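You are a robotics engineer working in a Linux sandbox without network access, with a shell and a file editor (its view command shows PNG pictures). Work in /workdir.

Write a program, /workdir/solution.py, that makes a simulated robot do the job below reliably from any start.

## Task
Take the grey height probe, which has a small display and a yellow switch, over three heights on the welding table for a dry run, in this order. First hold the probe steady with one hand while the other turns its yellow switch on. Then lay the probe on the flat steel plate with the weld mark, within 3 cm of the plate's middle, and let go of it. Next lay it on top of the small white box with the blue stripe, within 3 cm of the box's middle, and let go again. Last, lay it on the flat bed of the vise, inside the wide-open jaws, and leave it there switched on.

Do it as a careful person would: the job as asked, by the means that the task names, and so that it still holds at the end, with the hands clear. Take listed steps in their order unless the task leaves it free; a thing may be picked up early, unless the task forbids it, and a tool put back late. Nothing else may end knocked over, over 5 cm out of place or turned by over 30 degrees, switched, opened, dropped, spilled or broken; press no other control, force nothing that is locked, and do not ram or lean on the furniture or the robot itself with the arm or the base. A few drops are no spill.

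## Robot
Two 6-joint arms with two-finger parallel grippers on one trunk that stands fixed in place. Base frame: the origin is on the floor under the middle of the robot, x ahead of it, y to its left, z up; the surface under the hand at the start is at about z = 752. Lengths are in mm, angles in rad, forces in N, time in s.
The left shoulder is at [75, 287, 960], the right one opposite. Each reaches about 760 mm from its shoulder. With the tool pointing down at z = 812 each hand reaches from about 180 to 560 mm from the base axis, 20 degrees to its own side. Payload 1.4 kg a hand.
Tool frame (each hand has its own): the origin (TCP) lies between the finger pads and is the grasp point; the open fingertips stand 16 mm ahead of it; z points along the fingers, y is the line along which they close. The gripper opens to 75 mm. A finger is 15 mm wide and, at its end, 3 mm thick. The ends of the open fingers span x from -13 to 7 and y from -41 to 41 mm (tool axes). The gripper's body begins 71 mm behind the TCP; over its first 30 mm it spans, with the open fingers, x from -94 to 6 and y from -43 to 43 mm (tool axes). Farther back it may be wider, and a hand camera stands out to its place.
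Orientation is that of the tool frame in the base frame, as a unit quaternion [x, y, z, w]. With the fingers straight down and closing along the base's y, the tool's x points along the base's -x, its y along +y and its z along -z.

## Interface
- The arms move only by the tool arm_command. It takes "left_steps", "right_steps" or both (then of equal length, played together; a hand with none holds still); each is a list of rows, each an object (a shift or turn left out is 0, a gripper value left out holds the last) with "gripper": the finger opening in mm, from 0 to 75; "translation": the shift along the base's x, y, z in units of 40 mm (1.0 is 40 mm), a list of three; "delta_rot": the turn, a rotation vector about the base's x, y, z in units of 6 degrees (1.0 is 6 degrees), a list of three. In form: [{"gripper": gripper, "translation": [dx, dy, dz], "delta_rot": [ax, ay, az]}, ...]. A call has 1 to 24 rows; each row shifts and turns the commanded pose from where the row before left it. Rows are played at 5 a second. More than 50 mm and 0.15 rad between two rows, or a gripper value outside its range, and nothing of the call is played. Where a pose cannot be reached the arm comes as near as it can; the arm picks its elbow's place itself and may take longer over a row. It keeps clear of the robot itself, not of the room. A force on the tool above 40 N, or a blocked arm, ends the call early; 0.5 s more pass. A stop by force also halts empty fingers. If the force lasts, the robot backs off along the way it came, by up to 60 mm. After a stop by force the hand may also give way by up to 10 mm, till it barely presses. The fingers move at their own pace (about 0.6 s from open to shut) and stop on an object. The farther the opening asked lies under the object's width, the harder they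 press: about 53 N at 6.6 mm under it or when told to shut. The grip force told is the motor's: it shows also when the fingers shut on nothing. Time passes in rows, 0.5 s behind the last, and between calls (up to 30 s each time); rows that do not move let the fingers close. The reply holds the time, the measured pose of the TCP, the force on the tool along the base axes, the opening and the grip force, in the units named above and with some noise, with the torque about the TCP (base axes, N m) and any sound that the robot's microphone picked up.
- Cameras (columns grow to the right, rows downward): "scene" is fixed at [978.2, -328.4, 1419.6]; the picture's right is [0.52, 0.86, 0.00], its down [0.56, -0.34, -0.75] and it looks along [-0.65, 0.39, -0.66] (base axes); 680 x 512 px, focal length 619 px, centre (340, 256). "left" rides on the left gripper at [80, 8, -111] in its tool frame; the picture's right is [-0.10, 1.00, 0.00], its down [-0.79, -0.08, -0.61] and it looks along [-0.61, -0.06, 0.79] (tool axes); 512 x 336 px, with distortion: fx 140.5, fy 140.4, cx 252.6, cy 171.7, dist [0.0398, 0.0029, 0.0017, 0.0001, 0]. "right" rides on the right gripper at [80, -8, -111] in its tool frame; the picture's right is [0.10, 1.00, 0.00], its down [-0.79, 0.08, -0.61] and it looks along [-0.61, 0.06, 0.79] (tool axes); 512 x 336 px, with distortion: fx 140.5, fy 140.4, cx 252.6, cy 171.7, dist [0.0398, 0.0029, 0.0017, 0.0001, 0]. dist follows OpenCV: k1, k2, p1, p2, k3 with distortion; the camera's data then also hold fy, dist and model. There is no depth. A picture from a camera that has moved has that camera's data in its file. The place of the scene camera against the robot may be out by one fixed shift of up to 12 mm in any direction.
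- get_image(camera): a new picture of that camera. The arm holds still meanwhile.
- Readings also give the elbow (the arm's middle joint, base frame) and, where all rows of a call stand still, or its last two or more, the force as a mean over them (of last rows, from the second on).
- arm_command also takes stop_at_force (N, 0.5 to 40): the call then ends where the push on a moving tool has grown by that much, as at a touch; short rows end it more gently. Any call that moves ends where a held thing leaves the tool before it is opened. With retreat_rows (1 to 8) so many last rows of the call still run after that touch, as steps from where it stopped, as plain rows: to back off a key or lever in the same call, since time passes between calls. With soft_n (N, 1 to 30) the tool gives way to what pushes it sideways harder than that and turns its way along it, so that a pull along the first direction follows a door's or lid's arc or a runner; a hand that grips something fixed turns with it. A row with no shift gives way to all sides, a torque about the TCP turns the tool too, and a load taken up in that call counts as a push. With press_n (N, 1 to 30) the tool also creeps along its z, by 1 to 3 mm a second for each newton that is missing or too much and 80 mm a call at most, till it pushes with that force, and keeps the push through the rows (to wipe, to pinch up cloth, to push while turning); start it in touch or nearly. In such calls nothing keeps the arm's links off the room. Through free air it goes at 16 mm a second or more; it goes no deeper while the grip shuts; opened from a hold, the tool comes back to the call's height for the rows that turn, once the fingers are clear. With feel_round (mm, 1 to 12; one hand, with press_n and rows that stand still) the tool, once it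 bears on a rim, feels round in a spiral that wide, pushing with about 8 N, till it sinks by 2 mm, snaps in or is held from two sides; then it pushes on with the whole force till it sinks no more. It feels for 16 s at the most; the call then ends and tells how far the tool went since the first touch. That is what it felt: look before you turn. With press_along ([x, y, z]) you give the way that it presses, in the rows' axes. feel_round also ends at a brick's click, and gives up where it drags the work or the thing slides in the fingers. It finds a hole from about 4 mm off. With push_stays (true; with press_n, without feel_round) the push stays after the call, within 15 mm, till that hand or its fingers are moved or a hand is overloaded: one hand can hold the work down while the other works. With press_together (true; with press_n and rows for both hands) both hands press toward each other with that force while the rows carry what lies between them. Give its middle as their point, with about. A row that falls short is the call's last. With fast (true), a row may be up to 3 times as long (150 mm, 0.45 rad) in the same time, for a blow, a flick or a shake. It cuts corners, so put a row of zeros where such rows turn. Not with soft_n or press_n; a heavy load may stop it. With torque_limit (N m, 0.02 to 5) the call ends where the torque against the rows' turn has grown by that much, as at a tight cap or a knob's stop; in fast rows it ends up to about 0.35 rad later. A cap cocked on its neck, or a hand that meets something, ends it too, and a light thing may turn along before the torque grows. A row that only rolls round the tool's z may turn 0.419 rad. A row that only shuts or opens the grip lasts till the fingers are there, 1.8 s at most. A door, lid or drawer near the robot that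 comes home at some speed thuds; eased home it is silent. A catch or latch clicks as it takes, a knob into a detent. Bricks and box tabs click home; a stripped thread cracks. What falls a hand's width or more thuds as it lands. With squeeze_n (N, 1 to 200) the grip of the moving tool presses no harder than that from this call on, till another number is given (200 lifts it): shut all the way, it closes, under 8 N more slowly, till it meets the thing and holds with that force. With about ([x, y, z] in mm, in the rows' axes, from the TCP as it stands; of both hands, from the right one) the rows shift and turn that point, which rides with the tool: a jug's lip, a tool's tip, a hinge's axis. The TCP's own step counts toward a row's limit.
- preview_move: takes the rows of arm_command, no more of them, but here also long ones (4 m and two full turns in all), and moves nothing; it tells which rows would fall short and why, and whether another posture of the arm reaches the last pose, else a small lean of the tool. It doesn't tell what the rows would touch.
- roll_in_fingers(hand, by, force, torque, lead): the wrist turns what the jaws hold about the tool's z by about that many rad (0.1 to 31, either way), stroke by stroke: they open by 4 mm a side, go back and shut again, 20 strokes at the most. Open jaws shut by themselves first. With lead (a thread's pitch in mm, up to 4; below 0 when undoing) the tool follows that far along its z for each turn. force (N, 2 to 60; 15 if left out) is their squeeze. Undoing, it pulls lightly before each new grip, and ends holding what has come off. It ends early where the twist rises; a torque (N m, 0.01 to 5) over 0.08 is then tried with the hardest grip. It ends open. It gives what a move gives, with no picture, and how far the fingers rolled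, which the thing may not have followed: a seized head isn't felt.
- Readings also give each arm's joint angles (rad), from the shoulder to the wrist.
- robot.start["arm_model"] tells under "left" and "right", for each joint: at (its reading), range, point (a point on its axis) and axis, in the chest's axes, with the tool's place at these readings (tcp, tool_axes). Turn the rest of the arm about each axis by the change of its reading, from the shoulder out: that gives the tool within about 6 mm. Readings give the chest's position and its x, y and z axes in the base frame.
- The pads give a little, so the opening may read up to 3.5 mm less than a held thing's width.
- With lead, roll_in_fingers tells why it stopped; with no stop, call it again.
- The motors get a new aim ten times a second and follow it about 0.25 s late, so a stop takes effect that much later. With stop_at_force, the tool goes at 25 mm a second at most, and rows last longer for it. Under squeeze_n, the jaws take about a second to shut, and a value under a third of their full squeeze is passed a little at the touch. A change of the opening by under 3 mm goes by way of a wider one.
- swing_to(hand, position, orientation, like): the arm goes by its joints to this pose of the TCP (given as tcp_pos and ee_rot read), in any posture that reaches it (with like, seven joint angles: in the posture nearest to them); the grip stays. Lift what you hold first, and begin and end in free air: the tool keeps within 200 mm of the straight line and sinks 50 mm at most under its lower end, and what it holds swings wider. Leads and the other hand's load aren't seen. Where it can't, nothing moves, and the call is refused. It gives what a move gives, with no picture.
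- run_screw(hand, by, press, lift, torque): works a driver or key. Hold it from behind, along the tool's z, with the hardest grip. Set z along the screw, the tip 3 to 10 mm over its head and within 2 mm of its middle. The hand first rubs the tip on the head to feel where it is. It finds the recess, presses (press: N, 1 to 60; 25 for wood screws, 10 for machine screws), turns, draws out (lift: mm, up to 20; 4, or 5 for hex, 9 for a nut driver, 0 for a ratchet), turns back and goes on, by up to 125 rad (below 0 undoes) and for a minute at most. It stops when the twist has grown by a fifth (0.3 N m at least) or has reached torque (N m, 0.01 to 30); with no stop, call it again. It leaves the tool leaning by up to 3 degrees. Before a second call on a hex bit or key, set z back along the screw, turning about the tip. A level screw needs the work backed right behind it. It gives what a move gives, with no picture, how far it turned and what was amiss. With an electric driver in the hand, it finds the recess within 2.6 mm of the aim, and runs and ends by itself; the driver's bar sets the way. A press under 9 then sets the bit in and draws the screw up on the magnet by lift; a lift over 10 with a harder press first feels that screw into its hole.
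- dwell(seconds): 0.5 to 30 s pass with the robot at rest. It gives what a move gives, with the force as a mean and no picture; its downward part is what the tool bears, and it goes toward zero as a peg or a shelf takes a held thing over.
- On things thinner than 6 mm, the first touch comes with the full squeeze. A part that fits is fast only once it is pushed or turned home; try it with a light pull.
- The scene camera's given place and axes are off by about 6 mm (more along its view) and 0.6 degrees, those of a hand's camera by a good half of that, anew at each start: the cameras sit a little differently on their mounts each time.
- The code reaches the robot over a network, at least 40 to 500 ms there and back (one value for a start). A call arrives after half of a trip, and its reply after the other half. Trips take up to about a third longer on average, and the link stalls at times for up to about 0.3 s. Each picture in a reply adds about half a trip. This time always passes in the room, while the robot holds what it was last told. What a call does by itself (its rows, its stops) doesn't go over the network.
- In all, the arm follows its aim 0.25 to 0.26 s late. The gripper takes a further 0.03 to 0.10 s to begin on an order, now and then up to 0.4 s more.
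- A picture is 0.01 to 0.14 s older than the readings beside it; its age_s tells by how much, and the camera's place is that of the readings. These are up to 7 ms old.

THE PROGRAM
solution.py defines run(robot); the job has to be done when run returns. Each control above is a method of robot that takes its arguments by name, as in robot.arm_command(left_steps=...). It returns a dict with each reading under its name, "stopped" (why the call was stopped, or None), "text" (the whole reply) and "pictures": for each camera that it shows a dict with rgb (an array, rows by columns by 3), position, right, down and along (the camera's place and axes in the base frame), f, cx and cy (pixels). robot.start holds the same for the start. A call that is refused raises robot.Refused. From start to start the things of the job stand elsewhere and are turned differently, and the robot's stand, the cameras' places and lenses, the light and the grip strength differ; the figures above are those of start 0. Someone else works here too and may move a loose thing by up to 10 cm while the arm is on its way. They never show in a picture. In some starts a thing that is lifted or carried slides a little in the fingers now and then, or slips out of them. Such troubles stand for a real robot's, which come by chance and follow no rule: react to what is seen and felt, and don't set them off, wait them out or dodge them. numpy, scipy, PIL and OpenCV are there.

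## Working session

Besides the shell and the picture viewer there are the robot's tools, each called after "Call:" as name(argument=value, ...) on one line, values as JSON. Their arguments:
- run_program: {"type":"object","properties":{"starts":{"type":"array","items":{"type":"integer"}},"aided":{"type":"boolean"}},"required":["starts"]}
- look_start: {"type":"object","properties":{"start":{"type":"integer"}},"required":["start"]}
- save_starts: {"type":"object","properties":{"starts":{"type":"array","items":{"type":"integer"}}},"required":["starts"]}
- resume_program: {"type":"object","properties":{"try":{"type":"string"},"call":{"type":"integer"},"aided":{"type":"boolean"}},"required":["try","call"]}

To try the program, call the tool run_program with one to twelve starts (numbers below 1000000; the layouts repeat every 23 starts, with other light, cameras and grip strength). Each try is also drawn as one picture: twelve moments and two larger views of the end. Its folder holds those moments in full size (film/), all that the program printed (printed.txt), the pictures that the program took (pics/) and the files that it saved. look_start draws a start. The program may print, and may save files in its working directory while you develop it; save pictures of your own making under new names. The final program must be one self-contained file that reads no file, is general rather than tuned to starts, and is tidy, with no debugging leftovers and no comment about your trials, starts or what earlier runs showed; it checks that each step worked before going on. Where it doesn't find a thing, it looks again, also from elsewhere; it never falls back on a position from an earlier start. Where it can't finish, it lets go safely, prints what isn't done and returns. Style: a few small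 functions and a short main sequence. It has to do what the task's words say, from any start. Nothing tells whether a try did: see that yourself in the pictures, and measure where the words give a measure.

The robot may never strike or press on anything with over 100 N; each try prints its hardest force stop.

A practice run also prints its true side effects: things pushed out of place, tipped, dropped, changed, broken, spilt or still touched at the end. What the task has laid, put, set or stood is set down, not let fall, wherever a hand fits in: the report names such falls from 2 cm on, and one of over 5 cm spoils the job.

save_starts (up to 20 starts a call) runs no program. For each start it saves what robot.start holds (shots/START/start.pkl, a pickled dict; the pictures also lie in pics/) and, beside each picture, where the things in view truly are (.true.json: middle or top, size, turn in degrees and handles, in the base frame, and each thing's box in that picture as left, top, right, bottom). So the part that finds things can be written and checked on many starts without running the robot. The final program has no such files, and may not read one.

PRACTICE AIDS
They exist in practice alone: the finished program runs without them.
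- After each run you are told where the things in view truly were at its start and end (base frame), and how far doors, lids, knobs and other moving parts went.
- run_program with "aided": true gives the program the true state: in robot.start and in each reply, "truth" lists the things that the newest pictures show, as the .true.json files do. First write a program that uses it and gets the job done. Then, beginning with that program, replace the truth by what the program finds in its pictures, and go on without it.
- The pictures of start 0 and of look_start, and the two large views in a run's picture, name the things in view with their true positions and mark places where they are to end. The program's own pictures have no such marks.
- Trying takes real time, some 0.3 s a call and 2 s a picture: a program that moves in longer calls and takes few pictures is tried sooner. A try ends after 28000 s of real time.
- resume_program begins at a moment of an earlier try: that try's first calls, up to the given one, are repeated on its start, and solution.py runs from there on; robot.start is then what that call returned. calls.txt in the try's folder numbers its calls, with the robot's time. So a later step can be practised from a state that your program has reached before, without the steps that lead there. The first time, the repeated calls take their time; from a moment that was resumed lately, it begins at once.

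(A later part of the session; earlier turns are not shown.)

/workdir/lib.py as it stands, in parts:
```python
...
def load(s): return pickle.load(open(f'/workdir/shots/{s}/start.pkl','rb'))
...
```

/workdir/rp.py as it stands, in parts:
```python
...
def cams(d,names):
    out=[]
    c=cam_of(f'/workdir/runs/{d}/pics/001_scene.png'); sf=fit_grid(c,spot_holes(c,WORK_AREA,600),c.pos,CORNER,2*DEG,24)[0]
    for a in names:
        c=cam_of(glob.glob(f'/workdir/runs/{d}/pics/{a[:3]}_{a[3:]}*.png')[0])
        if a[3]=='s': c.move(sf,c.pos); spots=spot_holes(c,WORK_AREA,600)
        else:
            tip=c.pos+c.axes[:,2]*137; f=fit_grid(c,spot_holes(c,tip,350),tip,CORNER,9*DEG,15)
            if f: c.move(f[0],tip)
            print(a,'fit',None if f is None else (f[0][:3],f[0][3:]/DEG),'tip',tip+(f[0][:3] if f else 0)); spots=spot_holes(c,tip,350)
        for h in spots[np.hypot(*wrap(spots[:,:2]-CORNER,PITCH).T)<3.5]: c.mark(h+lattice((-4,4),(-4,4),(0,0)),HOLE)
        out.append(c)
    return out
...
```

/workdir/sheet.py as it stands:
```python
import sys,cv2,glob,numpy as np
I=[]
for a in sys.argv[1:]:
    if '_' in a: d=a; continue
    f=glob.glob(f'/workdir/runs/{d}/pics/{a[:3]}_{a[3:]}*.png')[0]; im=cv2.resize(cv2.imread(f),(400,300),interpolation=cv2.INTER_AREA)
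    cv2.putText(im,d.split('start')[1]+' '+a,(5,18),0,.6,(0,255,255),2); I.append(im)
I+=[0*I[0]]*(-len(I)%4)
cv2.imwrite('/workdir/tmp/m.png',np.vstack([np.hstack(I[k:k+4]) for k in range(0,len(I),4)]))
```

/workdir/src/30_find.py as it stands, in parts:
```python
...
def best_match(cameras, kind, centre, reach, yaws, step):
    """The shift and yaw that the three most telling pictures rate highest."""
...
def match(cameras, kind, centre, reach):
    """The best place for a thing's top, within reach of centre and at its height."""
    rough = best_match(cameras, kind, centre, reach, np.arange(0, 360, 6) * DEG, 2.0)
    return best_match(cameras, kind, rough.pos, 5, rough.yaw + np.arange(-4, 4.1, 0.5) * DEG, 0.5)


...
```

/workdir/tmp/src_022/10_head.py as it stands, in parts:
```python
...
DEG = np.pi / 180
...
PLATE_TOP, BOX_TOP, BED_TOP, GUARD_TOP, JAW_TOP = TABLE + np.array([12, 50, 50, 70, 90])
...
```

View /workdir/tmp/m.png

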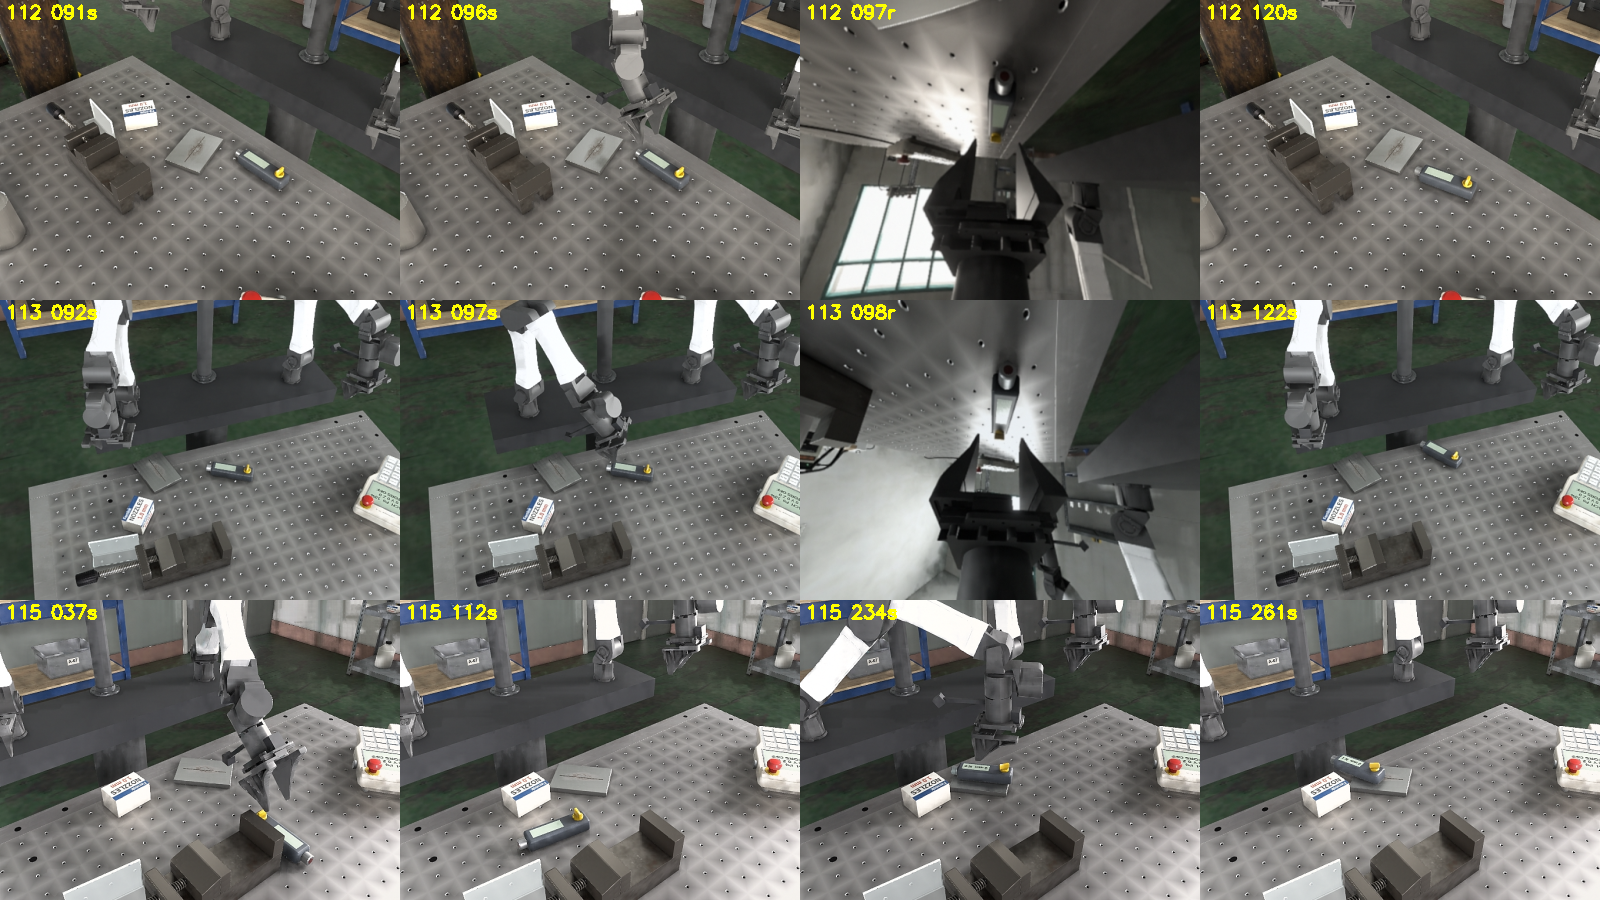

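Call:
run_program(starts=[120,121,122,123,124,125,126,127])

```text
start 120: the program ran to its end; ended at 510 s after 261 calls; force stops 0; side effects: none; picture: runs/026_start120/film.png
truly, at the start (base frame, mm): laser height probe middle [470.0, 141.0, 767.0], turned 0.0 degrees; probe switch middle [415.0, 141.0, 789.0], turned to -0.0 degrees (shut 0.0, open 60.0); weld test plate middle [268.0, 82.0, 758.0], turned -169.0 degrees; nozzle box middle [242.0, -193.0, 777.0], turned 131.0 degrees; vise bed top [526.0, 9.0, 802.0], turned -90.0 degrees; clear spatter guard middle [453.0, -219.0, 787.0], turned -96.0 degrees; vise screw middle [526.0, -263.0, 821.0], turned to 2700.0 degrees (shut 0.0, open 360.0); vise jaw middle [526.0, -85.0, 822.0], slid to 30.0 (shut -70.0, open 36.0); machine vise middle [526.0, -49.0, 798.0], turned -90.0 degrees; pendant enabling button middle [555.0, 345.0, 796.0], slid to -0.0 (shut 0.0, open 3.0); pendant stop button middle [610.0, 321.0, 836.0], slid to 0.0 (shut 0.0, open 6.0); RUN key middle [538.0, 434.0, 812.0], slid to -0.0 (shut 0.0, open 2.0); HOLD key middle [521.0, 456.0, 812.0], slid to -0.0 (shut 0.0, open 2.0); GAS key middle [503.0, 479.0, 812.0], slid to -0.0 (shut 0.0, open 2.0); CLEAR key middle [486.0, 501.0, 812.0], slid to -0.0 (shut 0.0, open 2.0); SPEED key middle [561.0, 452.0, 812.0], slid to -0.0 (shut 0.0, open 2.0)
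truly, at the end (base frame, mm): laser height probe middle [519.0, -6.0, 817.0], turned -1.0 degrees; probe switch middle [464.0, -5.0, 839.0], turned to 60.0 degrees (shut 0.0, open 60.0); weld test plate middle [268.0, 82.0, 758.0], turned -170.0 degrees; nozzle box middle [242.0, -193.0, 777.0], turned 131.0 degrees; vise bed top [526.0, 9.0, 802.0], turned -90.0 degrees; CLEAR key middle [486.0, 501.0, 812.0], slid to -0.0 (shut 0.0, open 2.0); GAS key middle [503.0, 479.0, 812.0], slid to -0.0 (shut 0.0, open 2.0); HOLD key middle [521.0, 456.0, 812.0], slid to -0.0 (shut 0.0, open 2.0); clear spatter guard middle [453.0, -219.0, 787.0], turned -96.0 degrees; RUN key middle [538.0, 434.0, 812.0], slid to -0.0 (shut 0.0, open 2.0); HOME key middle [509.0, 519.0, 812.0], slid to -0.0 (shut 0.0, open 2.0); vise screw middle [526.0, -263.0, 821.0], turned to 2700.0 degrees (shut 0.0, open 360.0); DEL key middle [526.0, 497.0, 812.0], slid to -0.0 (shut 0.0, open 2.0); REC key middle [544.0, 474.0, 812.0], slid to -0.0 (shut 0.0, open 2.0); pendant enabling button middle [555.0, 345.0, 796.0], slid to -0.0 (shut 0.0, open 3.0); SPEED key middle [561.0, 452.0, 812.0], slid to -0.0 (shut 0.0, open 2.0)
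truly, parts that move: probe switch turns from 0 (shut) to 60 (open) degrees: -0 at the start, -0 to 60 on the way, 60 at the end; vise screw turns from 0 (shut) to 360 (open) degrees: 2700 at the start, 2700 to 2700 on the way, 2700 at the end; vise jaw slides from -70 (shut) to 36 (open) mm: 30 at the start, 30 to 30 on the way, 30 at the end; pendant enabling button slides from 0 (shut) to 3 (open) mm: -0 at the start, -0 to -0 on the way, -0 at the end; pendant stop button slides from 0 (shut) to 6 (open) mm: 0 at the start, 0 to 0 on the way, 0 at the end; RUN key slides from 0 (shut) to 2 (open) mm: -0 at the start, -0 to -0 on the way, -0 at the end; HOLD key slides from 0 (shut) to 2 (open) mm: -0 at the start, -0 to -0 on the way, -0 at the end; GAS key slides from 0 (shut) to 2 (open) mm: -0 at the start, -0 to -0 on the way, -0 at the end

start 121: the program ran to its end; ended at 514 s after 259 calls; force stops 0; side effects: none; picture: runs/026_start121/film.png
truly, at the start (base frame, mm): laser height probe middle [504.0, 49.0, 767.0], turned 0.0 degrees; probe switch middle [448.0, 49.0, 789.0], turned to -0.0 degrees (shut 0.0, open 60.0); weld test plate middle [321.0, 14.0, 758.0], turned -53.0 degrees; nozzle box middle [355.0, -292.0, 777.0], turned 158.0 degrees; vise bed top [545.0, -158.0, 802.0], turned -90.0 degrees; GAS key middle [453.0, 429.0, 812.0], slid to -0.0 (shut 0.0, open 2.0); HOLD key middle [471.0, 406.0, 812.0], slid to -0.0 (shut 0.0, open 2.0); CLEAR key middle [436.0, 451.0, 812.0], slid to -0.0 (shut 0.0, open 2.0); RUN key middle [488.0, 384.0, 812.0], slid to -0.0 (shut 0.0, open 2.0); pendant enabling button middle [505.0, 295.0, 796.0], slid to -0.0 (shut 0.0, open 3.0); DEL key middle [476.0, 447.0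, 812.0], slid to -0.0 (shut 0.0, open 2.0); REC key middle [494.0, 424.0, 812.0], slid to -0.0 (shut 0.0, open 2.0); HOME key middle [459.0, 469.0, 812.0], slid to -0.0 (shut 0.0, open 2.0); SPEED key middle [511.0, 402.0, 812.0], slid to -0.0 (shut 0.0, open 2.0); pendant stop button middle [560.0, 271.0, 836.0], slid to 0.0 (shut 0.0, open 6.0); Y plus key middle [499.0, 464.0, 812.0], slid to -0.0 (shut 0.0, open 2.0)
truly, at the end (base frame, mm): laser height probe middle [548.0, -170.0, 817.0], turned 1.0 degrees; probe switch middle [492.0, -171.0, 839.0], turned to 60.0 degrees (shut 0.0, open 60.0); weld test plate middle [321.0, 14.0, 758.0], turned -53.0 degrees; nozzle box middle [355.0, -292.0, 777.0], turned 158.0 degrees; vise bed top [545.0, -158.0, 802.0], turned -90.0 degrees; CLEAR key middle [436.0, 451.0, 812.0], slid to -0.0 (shut 0.0, open 2.0); GAS key middle [453.0, 429.0, 812.0], slid to -0.0 (shut 0.0, open 2.0); HOLD key middle [471.0, 406.0, 812.0], slid to -0.0 (shut 0.0, open 2.0); HOME key middle [459.0, 469.0, 812.0], slid to -0.0 (shut 0.0, open 2.0); RUN key middle [488.0, 384.0, 812.0], slid to -0.0 (shut 0.0, open 2.0); DEL key middle [476.0, 447.0, 812.0], slid to -0.0 (shut 0.0, open 2.0); clear spatter guard middle [472.0, -386.0, 787.0], turned -96.0 degrees; REC key middle [494.0, 424.0, 812.0], slid to -0.0 (shut 0.0, open 2.0); Z plus key middle [482.0, 487.0, 812.0], slid to -0.0 (shut 0.0, open 2.0); SPEED key middle [511.0, 402.0, 812.0], slid to -0.0 (shut 0.0, open 2.0); Y plus key middle [499.0, 464.0, 812.0], slid to -0.0 (shut 0.0, open 2.0)
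truly, parts that move: probe switch turns from 0 (shut) to 60 (open) degrees: -0 at the start, -0 to 60 on the way, 60 at the end; GAS key slides from 0 (shut) to 2 (open) mm: -0 at the start, -0 to -0 on the way, -0 at the end; HOLD key slides from 0 (shut) to 2 (open) mm: -0 at the start, -0 to -0 on the way, -0 at the end; CLEAR key slides from 0 (shut) to 2 (open) mm: -0 at the start, -0 to -0 on the way, -0 at the end; RUN key slides from 0 (shut) to 2 (open) mm: -0 at the start, -0 to -0 on the way, -0 at the end; pendant enabling button slides from 0 (shut) to 3 (open) mm: -0 at the start, -0 to -0 on the way, -0 at the end; DEL key slides from 0 (shut) to 2 (open) mm: -0 at the start, -0 to -0 on the way, -0 at the end; REC key slides from 0 (shut) to 2 (open) mm: -0 at the start, -0 to -0 on the way, -0 at the end

start 122: the program ran to its end; ended at 477 s after 271 calls; force stops 0; side effects: none; picture: runs/026_start122/film.png
truly, at the start (base frame, mm): laser height probe middle [438.0, 216.0, 767.0], turned 0.0 degrees; probe switch middle [383.0, 216.0, 789.0], turned to -0.0 degrees (shut 0.0, open 60.0); weld test plate middle [287.0, -52.0, 758.0], turned 33.0 degrees; nozzle box middle [396.0, -264.0, 777.0], turned 54.0 degrees; vise bed top [595.0, -31.0, 802.0], turned -90.0 degrees; clear spatter guard middle [522.0, -259.0, 787.0], turned -96.0 degrees; vise screw middle [595.0, -303.0, 821.0], turned to 2700.0 degrees (shut 0.0, open 360.0); vise jaw middle [595.0, -125.0, 822.0], slid to 30.0 (shut -70.0, open 36.0); machine vise middle [595.0, -89.0, 798.0], turned -90.0 degrees; pendant enabling button middle [555.0, 395.0, 796.0], slid to -0.0 (shut 0.0, open 3.0); pendant stop button middle [610.0, 371.0,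 836.0], slid to 0.0 (shut 0.0, open 6.0)
truly, at the end (base frame, mm): laser height probe middle [607.0, -43.0, 817.0], turned 1.0 degrees; probe switch middle [551.0, -43.0, 839.0], turned to 60.0 degrees (shut 0.0, open 60.0); weld test plate middle [287.0, -52.0, 758.0], turned 33.0 degrees; nozzle box middle [396.0, -264.0, 777.0], turned 53.0 degrees; vise bed top [595.0, -31.0, 802.0], turned -90.0 degrees; HOLD key middle [521.0, 506.0, 812.0], slid to -0.0 (shut 0.0, open 2.0); RUN key middle [538.0, 484.0, 812.0], slid to -0.0 (shut 0.0, open 2.0); pendant enabling button middle [555.0, 395.0, 796.0], slid to -0.0 (shut 0.0, open 3.0); clear spatter guard middle [522.0, -259.0, 787.0], turned -96.0 degrees; REC key middle [544.0, 524.0, 812.0], slid to -0.0 (shut 0.0, open 2.0); SPEED key middle [561.0, 502.0, 812.0], slid to -0.0 (shut 0.0, open 2.0); pendant stop button middle [610.0, 371.0, 836.0], slid to 0.0 (shut 0.0, open 6.0); vise screw middle [595.0, -303.0, 821.0], turned to 2700.0 degrees (shut 0.0, open 360.0); X plus key middle [567.0, 542.0, 812.0], slid to -0.0 (shut 0.0, open 2.0); RESET key middle [584.0, 520.0, 812.0], slid to -0.0 (shut 0.0, open 2.0); teach pendant middle [556.0, 539.0, 785.0], turned -142.0 degrees
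truly, parts that move: probe switch turns from 0 (shut) to 60 (open) degrees: -0 at the start, -0 to 60 on the way, 60 at the end; vise screw turns from 0 (shut) to 360 (open) degrees: 2700 at the start, 2700 to 2700 on the way, 2700 at the end; vise jaw slides from -70 (shut) to 36 (open) mm: 30 at the start, 30 to 30 on the way, 30 at the end; pendant enabling button slides from 0 (shut) to 3 (open) mm: -0 at the start, -0 to -0 on the way, -0 at the end; pendant stop button slides from 0 (shut) to 6 (open) mm: 0 at the start, 0 to 0 on the way, 0 at the end; RUN key slides from 0 (shut) to 2 (open) mm: -0 at the start, -0 to -0 on the way, -0 at the end; HOLD key slides from 0 (shut) to 2 (open) mm: -0 at the start, -0 to -0 on the way, -0 at the end; SPEED key slides from 0 (shut) to 2 (open) mm: -0 at the start, -0 to -0 on the way, -0 at the end

start 123: the program ran to its end; ended at 578 s after 270 calls; force stops 0; side effects: none; picture: runs/026_start123/film.png
truly, at the start (base frame, mm): laser height probe middle [681.0, 229.0, 767.0], turned 0.0 degrees; probe switch middle [625.0, 229.0, 789.0], turned to -0.0 degrees (shut 0.0, open 60.0); weld test plate middle [425.0, -12.0, 758.0], turned 161.0 degrees; nozzle box middle [347.0, -157.0, 777.0], turned 96.0 degrees; vise bed top [592.0, 59.0, 802.0], turned -90.0 degrees; clear spatter guard middle [519.0, -169.0, 787.0], turned -96.0 degrees; pendant stop button middle [561.0, 371.0, 836.0], slid to 0.0 (shut 0.0, open 6.0); pendant enabling button middle [505.0, 395.0, 796.0], slid to -0.0 (shut 0.0, open 3.0); vise jaw middle [592.0, -35.0, 822.0], slid to 30.0 (shut -70.0, open 36.0); machine vise middle [592.0, 1.0, 798.0], turned -90.0 degrees; vise screw middle [592.0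, -213.0, 821.0], turned to 2700.0 degrees (shut 0.0, open 360.0); RUN key middle [489.0, 484.0, 812.0], slid to -0.0 (shut 0.0, open 2.0); HOLD key middle [471.0, 506.0, 812.0], slid to -0.0 (shut 0.0, open 2.0); GAS key middle [453.0, 529.0, 812.0], slid to -0.0 (shut 0.0, open 2.0)
truly, at the end (base frame, mm): laser height probe middle [593.0, 45.0, 817.0], turned -1.0 degrees; probe switch middle [538.0, 46.0, 839.0], turned to 60.0 degrees (shut 0.0, open 60.0); weld test plate middle [425.0, -12.0, 758.0], turned 161.0 degrees; nozzle box middle [347.0, -157.0, 777.0], turned 96.0 degrees; vise bed top [592.0, 59.0, 802.0], turned -90.0 degrees; HOLD key middle [471.0, 506.0, 812.0], slid to -0.0 (shut 0.0, open 2.0); GAS key middle [453.0, 529.0, 812.0], slid to -0.0 (shut 0.0, open 2.0); RUN key middle [489.0, 484.0, 812.0], slid to -0.0 (shut 0.0, open 2.0); CLEAR key middle [436.0, 551.0, 812.0], slid to -0.0 (shut 0.0, open 2.0); pendant enabling button middle [505.0, 395.0, 796.0], slid to -0.0 (shut 0.0, open 3.0); REC key middle [494.0, 524.0, 812.0], slid to -0.0 (shut 0.0, open 2.0); DEL key middle [476.0, 547.0, 812.0], slid to -0.0 (shut 0.0, open 2.0); SPEED key middle [511.0, 502.0, 812.0], slid to -0.0 (shut 0.0, open 2.0); HOME key middle [459.0, 569.0, 812.0], slid to -0.0 (shut 0.0, open 2.0); pendant stop button middle [561.0, 371.0, 836.0], slid to 0.0 (shut 0.0, open 6.0); X plus key middle [517.0, 542.0, 812.0], slid to -0.0 (shut 0.0, open 2.0)
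truly, parts that move: probe switch turns from 0 (shut) to 60 (open) degrees: -0 at the start, -0 to 60 on the way, 60 at the end; pendant stop button slides from 0 (shut) to 6 (open) mm: 0 at the start, 0 to 0 on the way, 0 at the end; pendant enabling button slides from 0 (shut) to 3 (open) mm: -0 at the start, -0 to -0 on the way, -0 at the end; vise jaw slides from -70 (shut) to 36 (open) mm: 30 at the start, 30 to 30 on the way, 30 at the end; vise screw turns from 0 (shut) to 360 (open) degrees: 2700 at the start, 2700 to 2700 on the way, 2700 at the end; RUN key slides from 0 (shut) to 2 (open) mm: -0 at the start, -0 to -0 on the way, -0 at the end; HOLD key slides from 0 (shut) to 2 (open) mm: -0 at the start, -0 to -0 on the way, -0 at the end; GAS key slides from 0 (shut) to 2 (open) mm: -0 at the start, -0 to -0 on the way, -0 at the end

start 124: the program ran to its end; ended at 784 s after 349 calls; force stops 0; side effects: none; picture: runs/026_start124/film.png
truly, at the start (base frame, mm): laser height probe middle [506.0, 221.0, 767.0], turned 0.0 degrees; probe switch middle [451.0, 221.0, 789.0], turned to -0.0 degrees (shut 0.0, open 60.0); weld test plate middle [351.0, 70.0, 758.0], turned -174.0 degrees; nozzle box middle [406.0, -104.0, 777.0], turned 179.0 degrees; vise bed top [595.0, 53.0, 802.0], turned -90.0 degrees; clear spatter guard middle [522.0, -175.0, 787.0], turned -96.0 degrees; vise screw middle [595.0, -219.0, 821.0], turned to 2700.0 degrees (shut 0.0, open 360.0); vise jaw middle [595.0, -41.0, 822.0], slid to 30.0 (shut -70.0, open 36.0); pendant enabling button middle [555.0, 345.0, 796.0], slid to -0.0 (shut 0.0, open 3.0); machine vise middle [595.0, -5.0, 798.0], turned -90.0 degrees; RUN key middle [538.0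, 434.0, 812.0], slid to -0.0 (shut 0.0, open 2.0); HOLD key middle [521.0, 456.0, 812.0], slid to -0.0 (shut 0.0, open 2.0); GAS key middle [503.0, 479.0, 812.0], slid to -0.0 (shut 0.0, open 2.0); pendant stop button middle [610.0, 321.0, 836.0], slid to 0.0 (shut 0.0, open 6.0); CLEAR key middle [486.0, 501.0, 812.0], slid to -0.0 (shut 0.0, open 2.0); SPEED key middle [561.0, 452.0, 812.0], slid to -0.0 (shut 0.0, open 2.0)
truly, at the end (base frame, mm): laser height probe middle [618.0, 46.0, 817.0], turned -176.0 degrees; probe switch middle [674.0, 50.0, 839.0], turned to 60.0 degrees (shut 0.0, open 60.0); weld test plate middle [351.0, 70.0, 758.0], turned -174.0 degrees; nozzle box middle [435.0, -167.0, 777.0], turned 178.0 degrees; vise bed top [595.0, 53.0, 802.0], turned -90.0 degrees; CLEAR key middle [486.0, 501.0, 812.0], slid to -0.0 (shut 0.0, open 2.0); GAS key middle [503.0, 479.0, 812.0], slid to -0.0 (shut 0.0, open 2.0); HOLD key middle [521.0, 456.0, 812.0], slid to -0.0 (shut 0.0, open 2.0); RUN key middle [538.0, 434.0, 812.0], slid to -0.0 (shut 0.0, open 2.0); HOME key middle [509.0, 519.0, 812.0], slid to -0.0 (shut 0.0, open 2.0); DEL key middle [526.0, 497.0, 812.0], slid to -0.0 (shut 0.0, open 2.0); REC key middle [544.0, 474.0, 812.0], slid to -0.0 (shut 0.0, open 2.0); pendant enabling button middle [555.0, 345.0, 796.0], slid to -0.0 (shut 0.0, open 3.0); SPEED key middle [561.0, 452.0, 812.0], slid to -0.0 (shut 0.0, open 2.0); Z plus key middle [531.0, 537.0, 812.0], slid to -0.0 (shut 0.0, open 2.0); Y plus key middle [549.0, 515.0, 812.0], slid to -0.0 (shut 0.0, open 2.0)
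truly, parts that move: probe switch turns from 0 (shut) to 60 (open) degrees: -0 at the start, -0 to 60 on the way, 60 at the end; vise screw turns from 0 (shut) to 360 (open) degrees: 2700 at the start, 2700 to 2700 on the way, 2700 at the end; vise jaw slides from -70 (shut) to 36 (open) mm: 30 at the start, 30 to 30 on the way, 30 at the end; pendant enabling button slides from 0 (shut) to 3 (open) mm: -0 at the start, -0 to -0 on the way, -0 at the end; RUN key slides from 0 (shut) to 2 (open) mm: -0 at the start, -0 to -0 on the way, -0 at the end; HOLD key slides from 0 (shut) to 2 (open) mm: -0 at the start, -0 to -0 on the way, -0 at the end; GAS key slides from 0 (shut) to 2 (open) mm: -0 at the start, -0 to -0 on the way, -0 at the end; pendant stop button slides from 0 (shut) to 6 (open) mm: 0 at the start, 0 to 0 on the way, 0 at the end

start 125: the program ran to its end; ended at 791 s after 320 calls; force stops 0; side effects: none; picture: runs/026_start125/film.png
truly, at the start (base frame, mm): laser height probe middle [691.0, 129.0, 767.0], turned 0.0 degrees; probe switch middle [635.0, 129.0, 789.0], turned to -0.0 degrees (shut 0.0, open 60.0); weld test plate middle [449.0, -43.0, 758.0], turned 13.0 degrees; nozzle box middle [458.0, -248.0, 777.0], turned -3.0 degrees; vise bed top [658.0, 9.0, 802.0], turned -90.0 degrees; pendant enabling button middle [555.0, 345.0, 796.0], slid to -0.0 (shut 0.0, open 3.0); pendant stop button middle [611.0, 321.0, 836.0], slid to 0.0 (shut 0.0, open 6.0); RUN key middle [538.0, 434.0, 812.0], slid to -0.0 (shut 0.0, open 2.0); clear spatter guard middle [585.0, -219.0, 787.0], turned -96.0 degrees; HOLD key middle [521.0, 456.0, 812.0], slid to -0.0 (shut 0.0, open 2.0); GAS key middle [503.0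, 479.0, 812.0], slid to -0.0 (shut 0.0, open 2.0); CLEAR key middle [486.0, 501.0, 812.0], slid to -0.0 (shut 0.0, open 2.0); SPEED key middle [561.0, 452.0, 812.0], slid to -0.0 (shut 0.0, open 2.0)
truly, at the end (base frame, mm): laser height probe middle [667.0, -7.0, 817.0], turned 1.0 degrees; probe switch middle [611.0, -8.0, 839.0], turned to 60.0 degrees (shut 0.0, open 60.0); weld test plate middle [449.0, -43.0, 758.0], turned 13.0 degrees; nozzle box middle [458.0, -248.0, 777.0], turned -3.0 degrees; vise bed top [658.0, 9.0, 802.0], turned -90.0 degrees; CLEAR key middle [486.0, 501.0, 812.0], slid to -0.0 (shut 0.0, open 2.0); GAS key middle [503.0, 479.0, 812.0], slid to -0.0 (shut 0.0, open 2.0); HOLD key middle [521.0, 456.0, 812.0], slid to -0.0 (shut 0.0, open 2.0); RUN key middle [538.0, 434.0, 812.0], slid to -0.0 (shut 0.0, open 2.0); HOME key middle [509.0, 519.0, 812.0], slid to -0.0 (shut 0.0, open 2.0); DEL key middle [526.0, 497.0, 812.0], slid to -0.0 (shut 0.0, open 2.0); REC key middle [544.0, 474.0, 812.0], slid to -0.0 (shut 0.0, open 2.0); pendant enabling button middle [555.0, 345.0, 796.0], slid to -0.0 (shut 0.0, open 3.0); SPEED key middle [561.0, 452.0, 812.0], slid to -0.0 (shut 0.0, open 2.0); Z plus key middle [532.0, 537.0, 812.0], slid to -0.0 (shut 0.0, open 2.0); Y plus key middle [549.0, 514.0, 812.0], slid to -0.0 (shut 0.0, open 2.0)
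truly, parts that move: probe switch turns from 0 (shut) to 60 (open) degrees: -0 at the start, -0 to 60 on the way, 60 at the end; pendant enabling button slides from 0 (shut) to 3 (open) mm: -0 at the start, -0 to -0 on the way, -0 at the end; pendant stop button slides from 0 (shut) to 6 (open) mm: 0 at the start, 0 to 0 on the way, 0 at the end; RUN key slides from 0 (shut) to 2 (open) mm: -0 at the start, -0 to -0 on the way, -0 at the end; HOLD key slides from 0 (shut) to 2 (open) mm: -0 at the start, -0 to -0 on the way, -0 at the end; GAS key slides from 0 (shut) to 2 (open) mm: -0 at the start, -0 to -0 on the way, -0 at the end; CLEAR key slides from 0 (shut) to 2 (open) mm: -0 at the start, -0 to -0 on the way, -0 at the end; SPEED key slides from 0 (shut) to 2 (open) mm: -0 at the start, -0 to -0 on the way, -0 at the end

start 126: the program ran to its end; ended at 502 s after 273 calls; force stops 0; side effects: none; picture: runs/026_start126/film.png
truly, at the start (base frame, mm): laser height probe middle [589.0, 99.0, 767.0], turned 0.0 degrees; probe switch middle [533.0, 99.0, 789.0], turned to -0.0 degrees (shut 0.0, open 60.0); weld test plate middle [366.0, -223.0, 758.0], turned -79.0 degrees; nozzle box middle [517.0, -226.0, 777.0], turned 82.0 degrees; vise bed top [645.0, -143.0, 802.0], turned -90.0 degrees; GAS key middle [553.0, 479.0, 812.0], slid to -0.0 (shut 0.0, open 2.0); CLEAR key middle [536.0, 501.0, 812.0], slid to -0.0 (shut 0.0, open 2.0); HOLD key middle [571.0, 456.0, 812.0], slid to -0.0 (shut 0.0, open 2.0); RUN key middle [588.0, 434.0, 812.0], slid to -0.0 (shut 0.0, open 2.0); pendant enabling button middle [605.0, 345.0, 796.0], slid to -0.0 (shut 0.0, open 3.0); DEL key middle [576.0, 497.0, 812.0], slid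 to -0.0 (shut 0.0, open 2.0); HOME key middle [559.0, 519.0, 812.0], slid to -0.0 (shut 0.0, open 2.0); REC key middle [594.0, 474.0, 812.0], slid to -0.0 (shut 0.0, open 2.0); pendant stop button middle [661.0, 321.0, 836.0], slid to 0.0 (shut 0.0, open 6.0); SPEED key middle [611.0, 452.0, 812.0], slid to -0.0 (shut 0.0, open 2.0); vise jaw middle [645.0, -237.0, 822.0], slid to 30.0 (shut -70.0, open 36.0)
truly, at the end (base frame, mm): laser height probe middle [653.0, -155.0, 817.0], turned 180.0 degrees; probe switch middle [709.0, -155.0, 839.0], turned to 60.0 degrees (shut 0.0, open 60.0); weld test plate middle [366.0, -223.0, 758.0], turned -79.0 degrees; nozzle box middle [517.0, -226.0, 777.0], turned 82.0 degrees; vise bed top [645.0, -143.0, 802.0], turned -90.0 degrees; CLEAR key middle [536.0, 501.0, 812.0], slid to -0.0 (shut 0.0, open 2.0); GAS key middle [553.0, 479.0, 812.0], slid to -0.0 (shut 0.0, open 2.0); clear spatter guard middle [572.0, -371.0, 787.0], turned -96.0 degrees; HOLD key middle [571.0, 456.0, 812.0], slid to -0.0 (shut 0.0, open 2.0); HOME key middle [559.0, 519.0, 812.0], slid to -0.0 (shut 0.0, open 2.0); RUN key middle [588.0, 434.0, 812.0], slid to -0.0 (shut 0.0, open 2.0); DEL key middle [576.0, 497.0, 812.0], slid to -0.0 (shut 0.0, open 2.0); REC key middle [594.0, 474.0, 812.0], slid to -0.0 (shut 0.0, open 2.0); pendant enabling button middle [605.0, 345.0, 796.0], slid to -0.0 (shut 0.0, open 3.0); SPEED key middle [611.0, 452.0, 812.0], slid to -0.0 (shut 0.0, open 2.0); Z plus key middle [582.0, 537.0, 812.0], slid to -0.0 (shut 0.0, open 2.0)
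truly, parts that move: probe switch turns from 0 (shut) to 60 (open) degrees: -0 at the start, -0 to 60 on the way, 60 at the end; GAS key slides from 0 (shut) to 2 (open) mm: -0 at the start, -0 to -0 on the way, -0 at the end; CLEAR key slides from 0 (shut) to 2 (open) mm: -0 at the start, -0 to -0 on the way, -0 at the end; HOLD key slides from 0 (shut) to 2 (open) mm: -0 at the start, -0 to -0 on the way, -0 at the end; RUN key slides from 0 (shut) to 2 (open) mm: -0 at the start, -0 to -0 on the way, -0 at the end; pendant enabling button slides from 0 (shut) to 3 (open) mm: -0 at the start, -0 to -0 on the way, -0 at the end; DEL key slides from 0 (shut) to 2 (open) mm: -0 at the start, -0 to -0 on the way, -0 at the end; HOME key slides from 0 (shut) to 2 (open) mm: -0 at the start, -0 to -0 on the way, -0 at the end

start 127: the program ran to its end; ended at 840 s after 331 calls; force stops 0; side effects: none; picture: runs/026_start127/film.png
truly, at the start (base frame, mm): laser height probe middle [725.0, 162.0, 767.0], turned 0.0 degrees; probe switch middle [669.0, 162.0, 789.0], turned to -0.0 degrees (shut 0.0, open 60.0); weld test plate middle [336.0, -18.0, 758.0], turned -6.0 degrees; nozzle box middle [311.0, -174.0, 777.0], turned 135.0 degrees; vise bed top [645.0, 0.0, 802.0], turned -90.0 degrees; clear spatter guard middle [572.0, -228.0, 787.0], turned -96.0 degrees; pendant enabling button middle [605.0, 295.0, 796.0], slid to -0.0 (shut 0.0, open 3.0); pendant stop button middle [660.0, 271.0, 836.0], slid to 0.0 (shut 0.0, open 6.0); RUN key middle [588.0, 384.0, 812.0], slid to -0.0 (shut 0.0, open 2.0); HOLD key middle [571.0, 406.0, 812.0], slid to -0.0 (shut 0.0, open 2.0); GAS key middle [553.0, 429.0, 812.0], slid to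 -0.0 (shut 0.0, open 2.0); vise jaw middle [645.0, -94.0, 822.0], slid to 30.0 (shut -70.0, open 36.0); CLEAR key middle [536.0, 451.0, 812.0], slid to -0.0 (shut 0.0, open 2.0)
truly, at the end (base frame, mm): laser height probe middle [658.0, -17.0, 817.0], turned 176.0 degrees; probe switch middle [713.0, -21.0, 839.0], turned to 60.0 degrees (shut 0.0, open 60.0); weld test plate middle [336.0, -18.0, 758.0], turned -6.0 degrees; nozzle box middle [311.0, -175.0, 777.0], turned 135.0 degrees; vise bed top [645.0, 0.0, 802.0], turned -90.0 degrees; CLEAR key middle [536.0, 451.0, 812.0], slid to -0.0 (shut 0.0, open 2.0); GAS key middle [553.0, 429.0, 812.0], slid to -0.0 (shut 0.0, open 2.0); HOLD key middle [571.0, 406.0, 812.0], slid to -0.0 (shut 0.0, open 2.0); HOME key middle [559.0, 469.0, 812.0], slid to -0.0 (shut 0.0, open 2.0); DEL key middle [576.0, 447.0, 812.0], slid to -0.0 (shut 0.0, open 2.0); RUN key middle [588.0, 384.0, 812.0], slid to -0.0 (shut 0.0, open 2.0); REC key middle [594.0, 424.0, 812.0], slid to -0.0 (shut 0.0, open 2.0); Z plus key middle [582.0, 487.0, 812.0], slid to -0.0 (shut 0.0, open 2.0); Y plus key middle [599.0, 464.0, 812.0], slid to -0.0 (shut 0.0, open 2.0); SPEED key middle [611.0, 402.0, 812.0], slid to -0.0 (shut 0.0, open 2.0); clear spatter guard middle [572.0, -228.0, 787.0], turned -96.0 degrees
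truly, parts that move: probe switch turns from 0 (shut) to 60 (open) degrees: -0 at the start, -0 to 60 on the way, 60 at the end; pendant enabling button slides from 0 (shut) to 3 (open) mm: -0 at the start, -0 to -0 on the way, -0 at the end; pendant stop button slides from 0 (shut) to 6 (open) mm: 0 at the start, 0 to 0 on the way, 0 at the end; RUN key slides from 0 (shut) to 2 (open) mm: -0 at the start, -0 to -0 on the way, -0 at the end; HOLD key slides from 0 (shut) to 2 (open) mm: -0 at the start, -0 to -0 on the way, -0 at the end; GAS key slides from 0 (shut) to 2 (open) mm: -0 at the start, -0 to -0 on the way, -0 at the end; vise jaw slides from -70 (shut) to 36 (open) mm: 30 at the start, 30 to 30 on the way, 30 at the end; CLEAR key slides from 0 (shut) to 2 (open) mm: -0 at the start, -0 to -0 on the way, -0 at the end
```

```bash
cd /workdir; md5sum solution.py tmp/final_025.py; cat runs/02[56]_start*/printed.txt | wc -c; OMP_NUM_THREADS=1 python3 chk.py 026; for s in 124 125 127; do ls runs/026_start$s/pics/*.png | xargs -n1 basename | sed 's/_scene.png/s/;s/_left.png/l/;s/_right.png/r/' | tail -n +16 | tr '\n' ' '; echo; done
```

```text
184e37f3ff7222ef651a0024750382db  solution.py
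184e37f3ff7222ef651a0024750382db  tmp/final_025.py
0
026_start120  031:table 470,142 | 086:table 421,241 | 142:table 421,242 ON | 197:plate off 0 ON | 246:box off 3 ON | 289:end 519,-6 ON
026_start121  031:table 503,50 | 090:table 425,177 | 140:table 424,178 ON | 196:plate off 1 ON | 242:box off 4 ON | 286:end 547,-169 ON
026_start122  030:table 438,216 | 092:table 509,133 | 147:table 510,134 ON | 206:plate off 2 ON | 251:box off 4 ON | 297:end 606,-42 ON
026_start123  032:table 680,229 | 093:table 440,164 | 147:table 439,165 ON | 204:plate off 1 ON | 252:box off 5 ON | 299:end 593,46 ON
026_start124  032:table 506,221 | 090:table 361,261 | 144:table 362,261 ON | 198:plate off 2 ON | 253:table 398,-139 ON | 260:table 398,-139 ON | 305:table 412,-141 ON | [box moved 69] | 368:table 606,90 ON | 380:end 617,47 ON
026_start125  032:table 690,130 | 093:table 328,51 | 148:table 329,51 ON | 173:table 294,106 ON | 186:table 294,106 ON | 194:table 294,106 ON | 248:plate off 2 ON | 296:box off 1 ON | 354:end 666,-6 ON
026_start126  030:table 588,99 | 090:table 421,39 | 148:table 420,38 ON | 204:plate off 4 ON | 252:box off 4 ON | 301:end 653,-154 ON
026_start127  030:table 724,160 | 091:table 433,182 | 144:table 432,173 ON | 198:table 335,-8 ON | 245:? | 257:? | 265:? | 273:? | 281:? | 335:table 728,-37 | 347:table 727,-37 | 355:table 728,-37 | 363:end 704,-81
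033s 038s 039l 053l 084l 088r 090s 096s 097r 108s 109l 115l 138l 142r 144s 145s 148s 149l 160s 161l 163s 164l 193l 196r 198s 204s 205r 216s 217r 219s 220r 223s 224r 227s 228r 248l 251r 253s 255l 258r 260s 264s 265r 275s 276r 278s 279r 300l 303r 305s 308s 309r 321r 323r 363l 366r 368s 371l 377r 380s 381s 
033s 039s 040l 056l 087l 091r 093s 098s 099r 111s 112l 120l 142l 146r 148s 149s 155s 156r 167l 170r 173s 177l 182r 186s 189l 192r 194s 200s 201r 212s 213r 215s 216r 243l 246r 248s 252s 253r 264s 265r 267s 268r 291l 294r 296s 301s 302l 314l 348l 352r 354s 355s 
031s 038s 039l 053l 084l 088r 091s 097s 098r 108s 109l 115l 138l 142r 144s 145s 149s 150l 160s 161l 163s 164l 193l 196r 198s 202s 203r 215s 216r 218s 219r 240l 243r 245s 249l 254r 257s 260l 263r 265s 268l 271r 273s 276l 279r 281s 286s 287l 302l 330l 333r 335s 338l 344r 347s 348s 350l 353r 355s 356s 358l 361r 363s 364s 
```

View /workdir/tmp/chk.png

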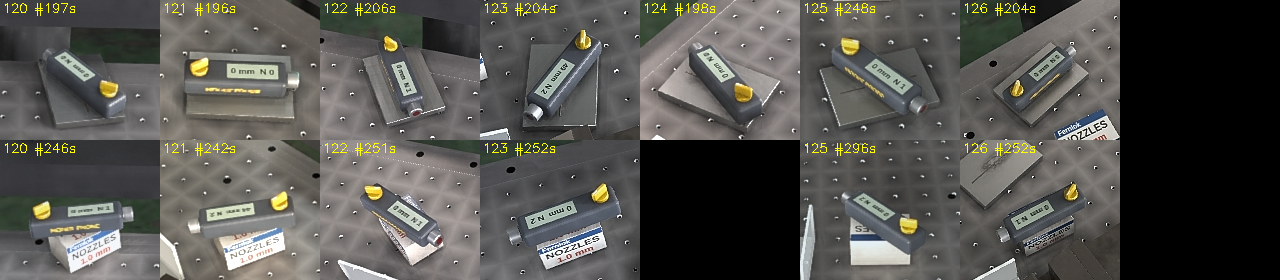

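```bash
cd /workdir; python3 sheet.py 026_start124 219s 223s 227s 253s 275s 278s 305s 380s 026_start127 198s 245s 243r 254r 263r 281s 335s 363s
```

```text
(no output)
```

View /workdir/tmp/m.png

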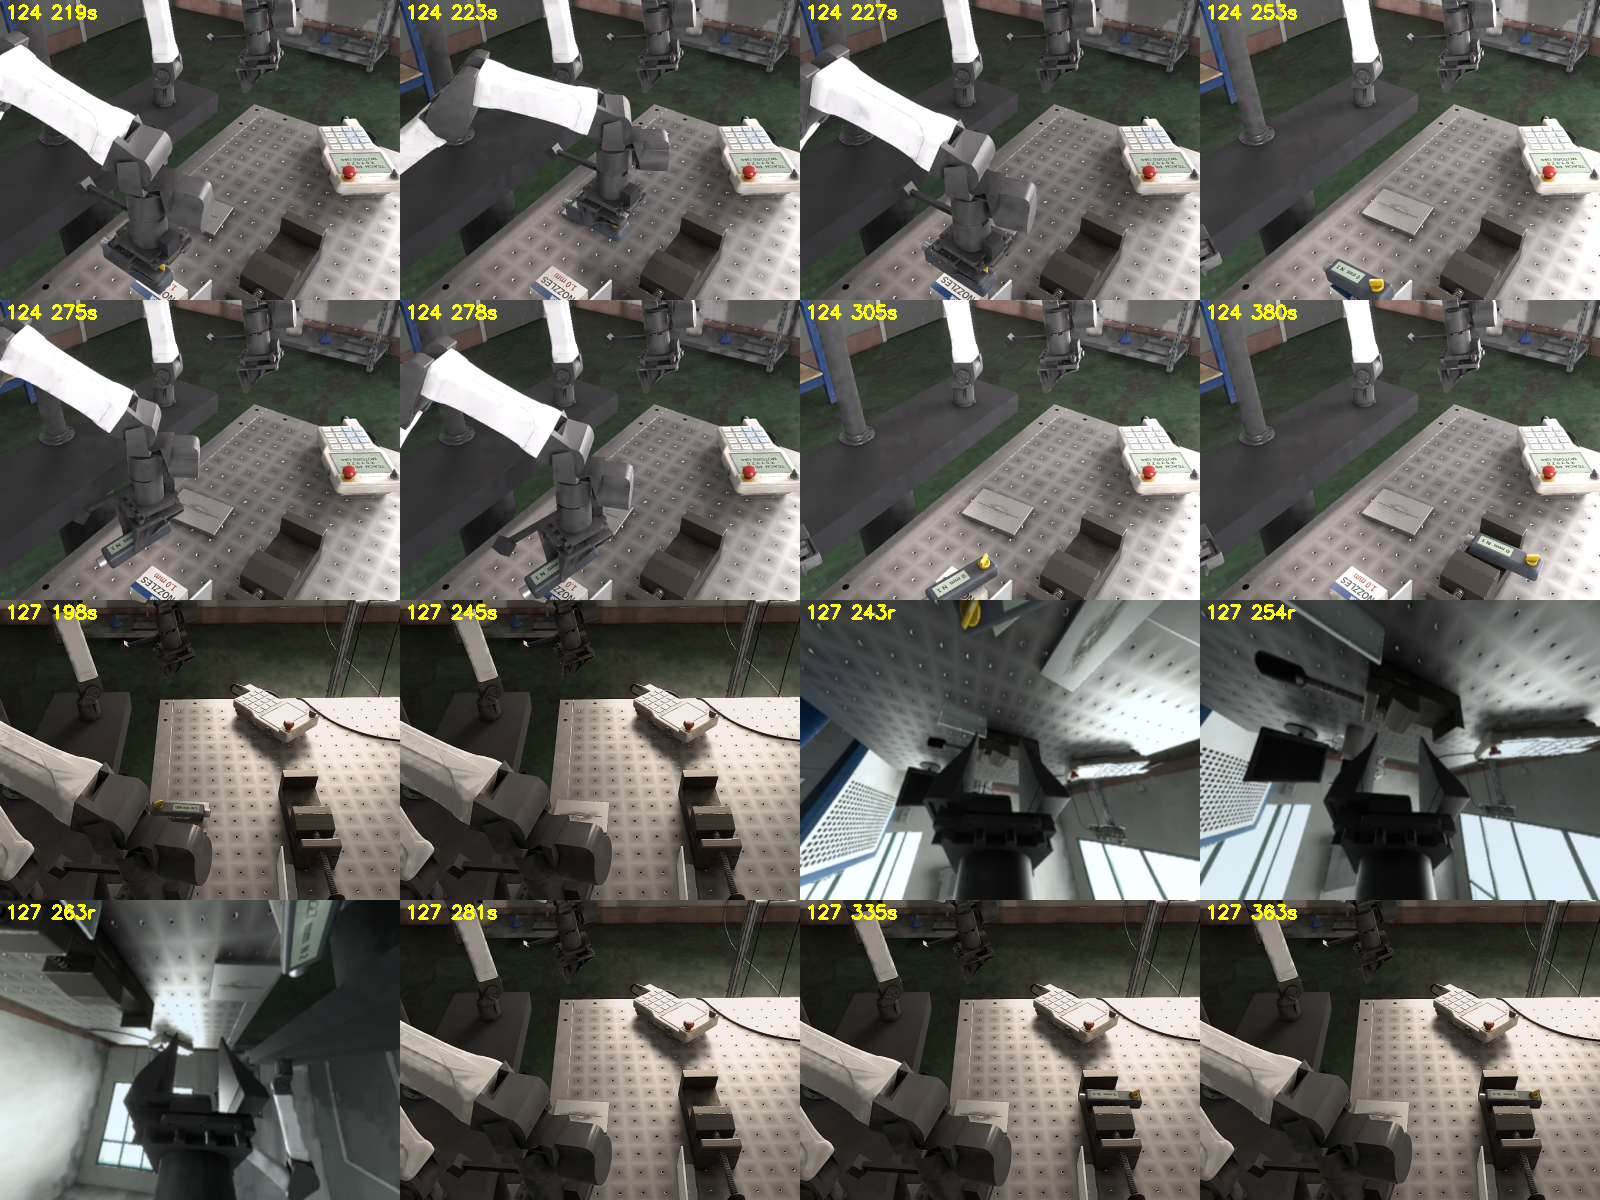

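```bash
cd /workdir; cat > tmp/q.py <<'EOF'
import sys; sys.path.insert(0,'/workdir')
from rp import *
import io,contextlib
def C(d,n):
    with contextlib.redirect_stdout(io.StringIO()): return cams(d,n)
for d,names,true,z in (('026_start124',['253s','248l','251r','255l','258r'],(435,-167),BOX_TOP),('026_start124',['305s','300l','303r'],(435,-167),BOX_TOP),
    ('026_start127',['198s','193l','196r'],(336,-18),PLATE_TOP),('026_start127',['240l','243r','260l','263r','268l','271r','276l','279r'],(311,-174),BOX_TOP)):
    cs=C(d,names); p=match(cs,'probe',np.r_[true,z+30],50); print(d,names[0],p.pos,round(p.score,2),'off',round(np.hypot(*(p.pos[:2]-true))),[round(float(best_match([c],'probe',p.pos,2,[p.yaw],1).score),2) for c in cs])
P={}
for f in glob.glob('/workdir/runs/*/pics/000_scene.json')+glob.glob('/workdir/shots/*/pics/000_scene.json'):
    P[int(f.split('/')[3].split('start')[-1])]=json.load(open(f))['position']
A=np.array(list(P.values())); az=np.arctan2(A[:,1],A[:,0]-480)/DEG
print(len(A),'azimuth',np.histogram(az,np.arange(-180,181,20))[0],'dist',np.percentile(np.hypot(A[:,0]-480,A[:,1]),[0,50,100]),'z',np.percentile(A[:,2],[0,50,100]))
print(sorted([(round(a),k,[round(x) for x in p]) for a,(k,p) in zip(az,P.items()) if abs(a)>85]))
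EOF
OMP_NUM_THREADS=1 python3 tmp/q.py | sed 's/np.float64//g'
```

```text
026_start124 253s [ 440.  -168.5  832. ] 0.98 off 5 [0.0, 0.07, 0.67, 0.06, 0.68]
026_start124 305s [ 437.7 -166.8  832. ] 1.26 off 3 [0.81, 0.58, 0.74]
026_start127 198s [336.7 -16.6 794. ] 1.08 off 2 [0.66, 0.79, 0.48]
026_start127 240l [ 313.9 -170.   832. ] 0.94 off 5 [0.0, 0.54, 0.2, 0.0, 0.0, 0.65, 0.0, 0.54]
128 azimuth [ 0  0  0  1  2  5 15 21 36 16  5  9  5  6  7  0  0  0] dist [280.6 570.7 986. ] z [1333.4 1533.2 2155.5]
[(-101, 33, [382, -492, 1600]), (-99, 127, [374, -675, 1525]), (-91, 100, [470, -534, 1565]), (87, 108, [504, 439, 1496]), (87, 125, [509, 542, 1500]), (91, 10, [467, 617, 1405]), (93, 9, [450, 614, 1668]), (93, 13, [451, 631, 1597]), (100, 95, [369, 632, 1663]), (103, 5, [335, 653, 1595]), (103, 114, [336, 608, 1617]), (106, 3, [288, 673, 1617]), (111, 96, [175, 809, 1890]), (112, 31, [145, 839, 1901]), (116, 41, [125, 724, 1392]), (118, 43, [80, 759, 1931])]
```

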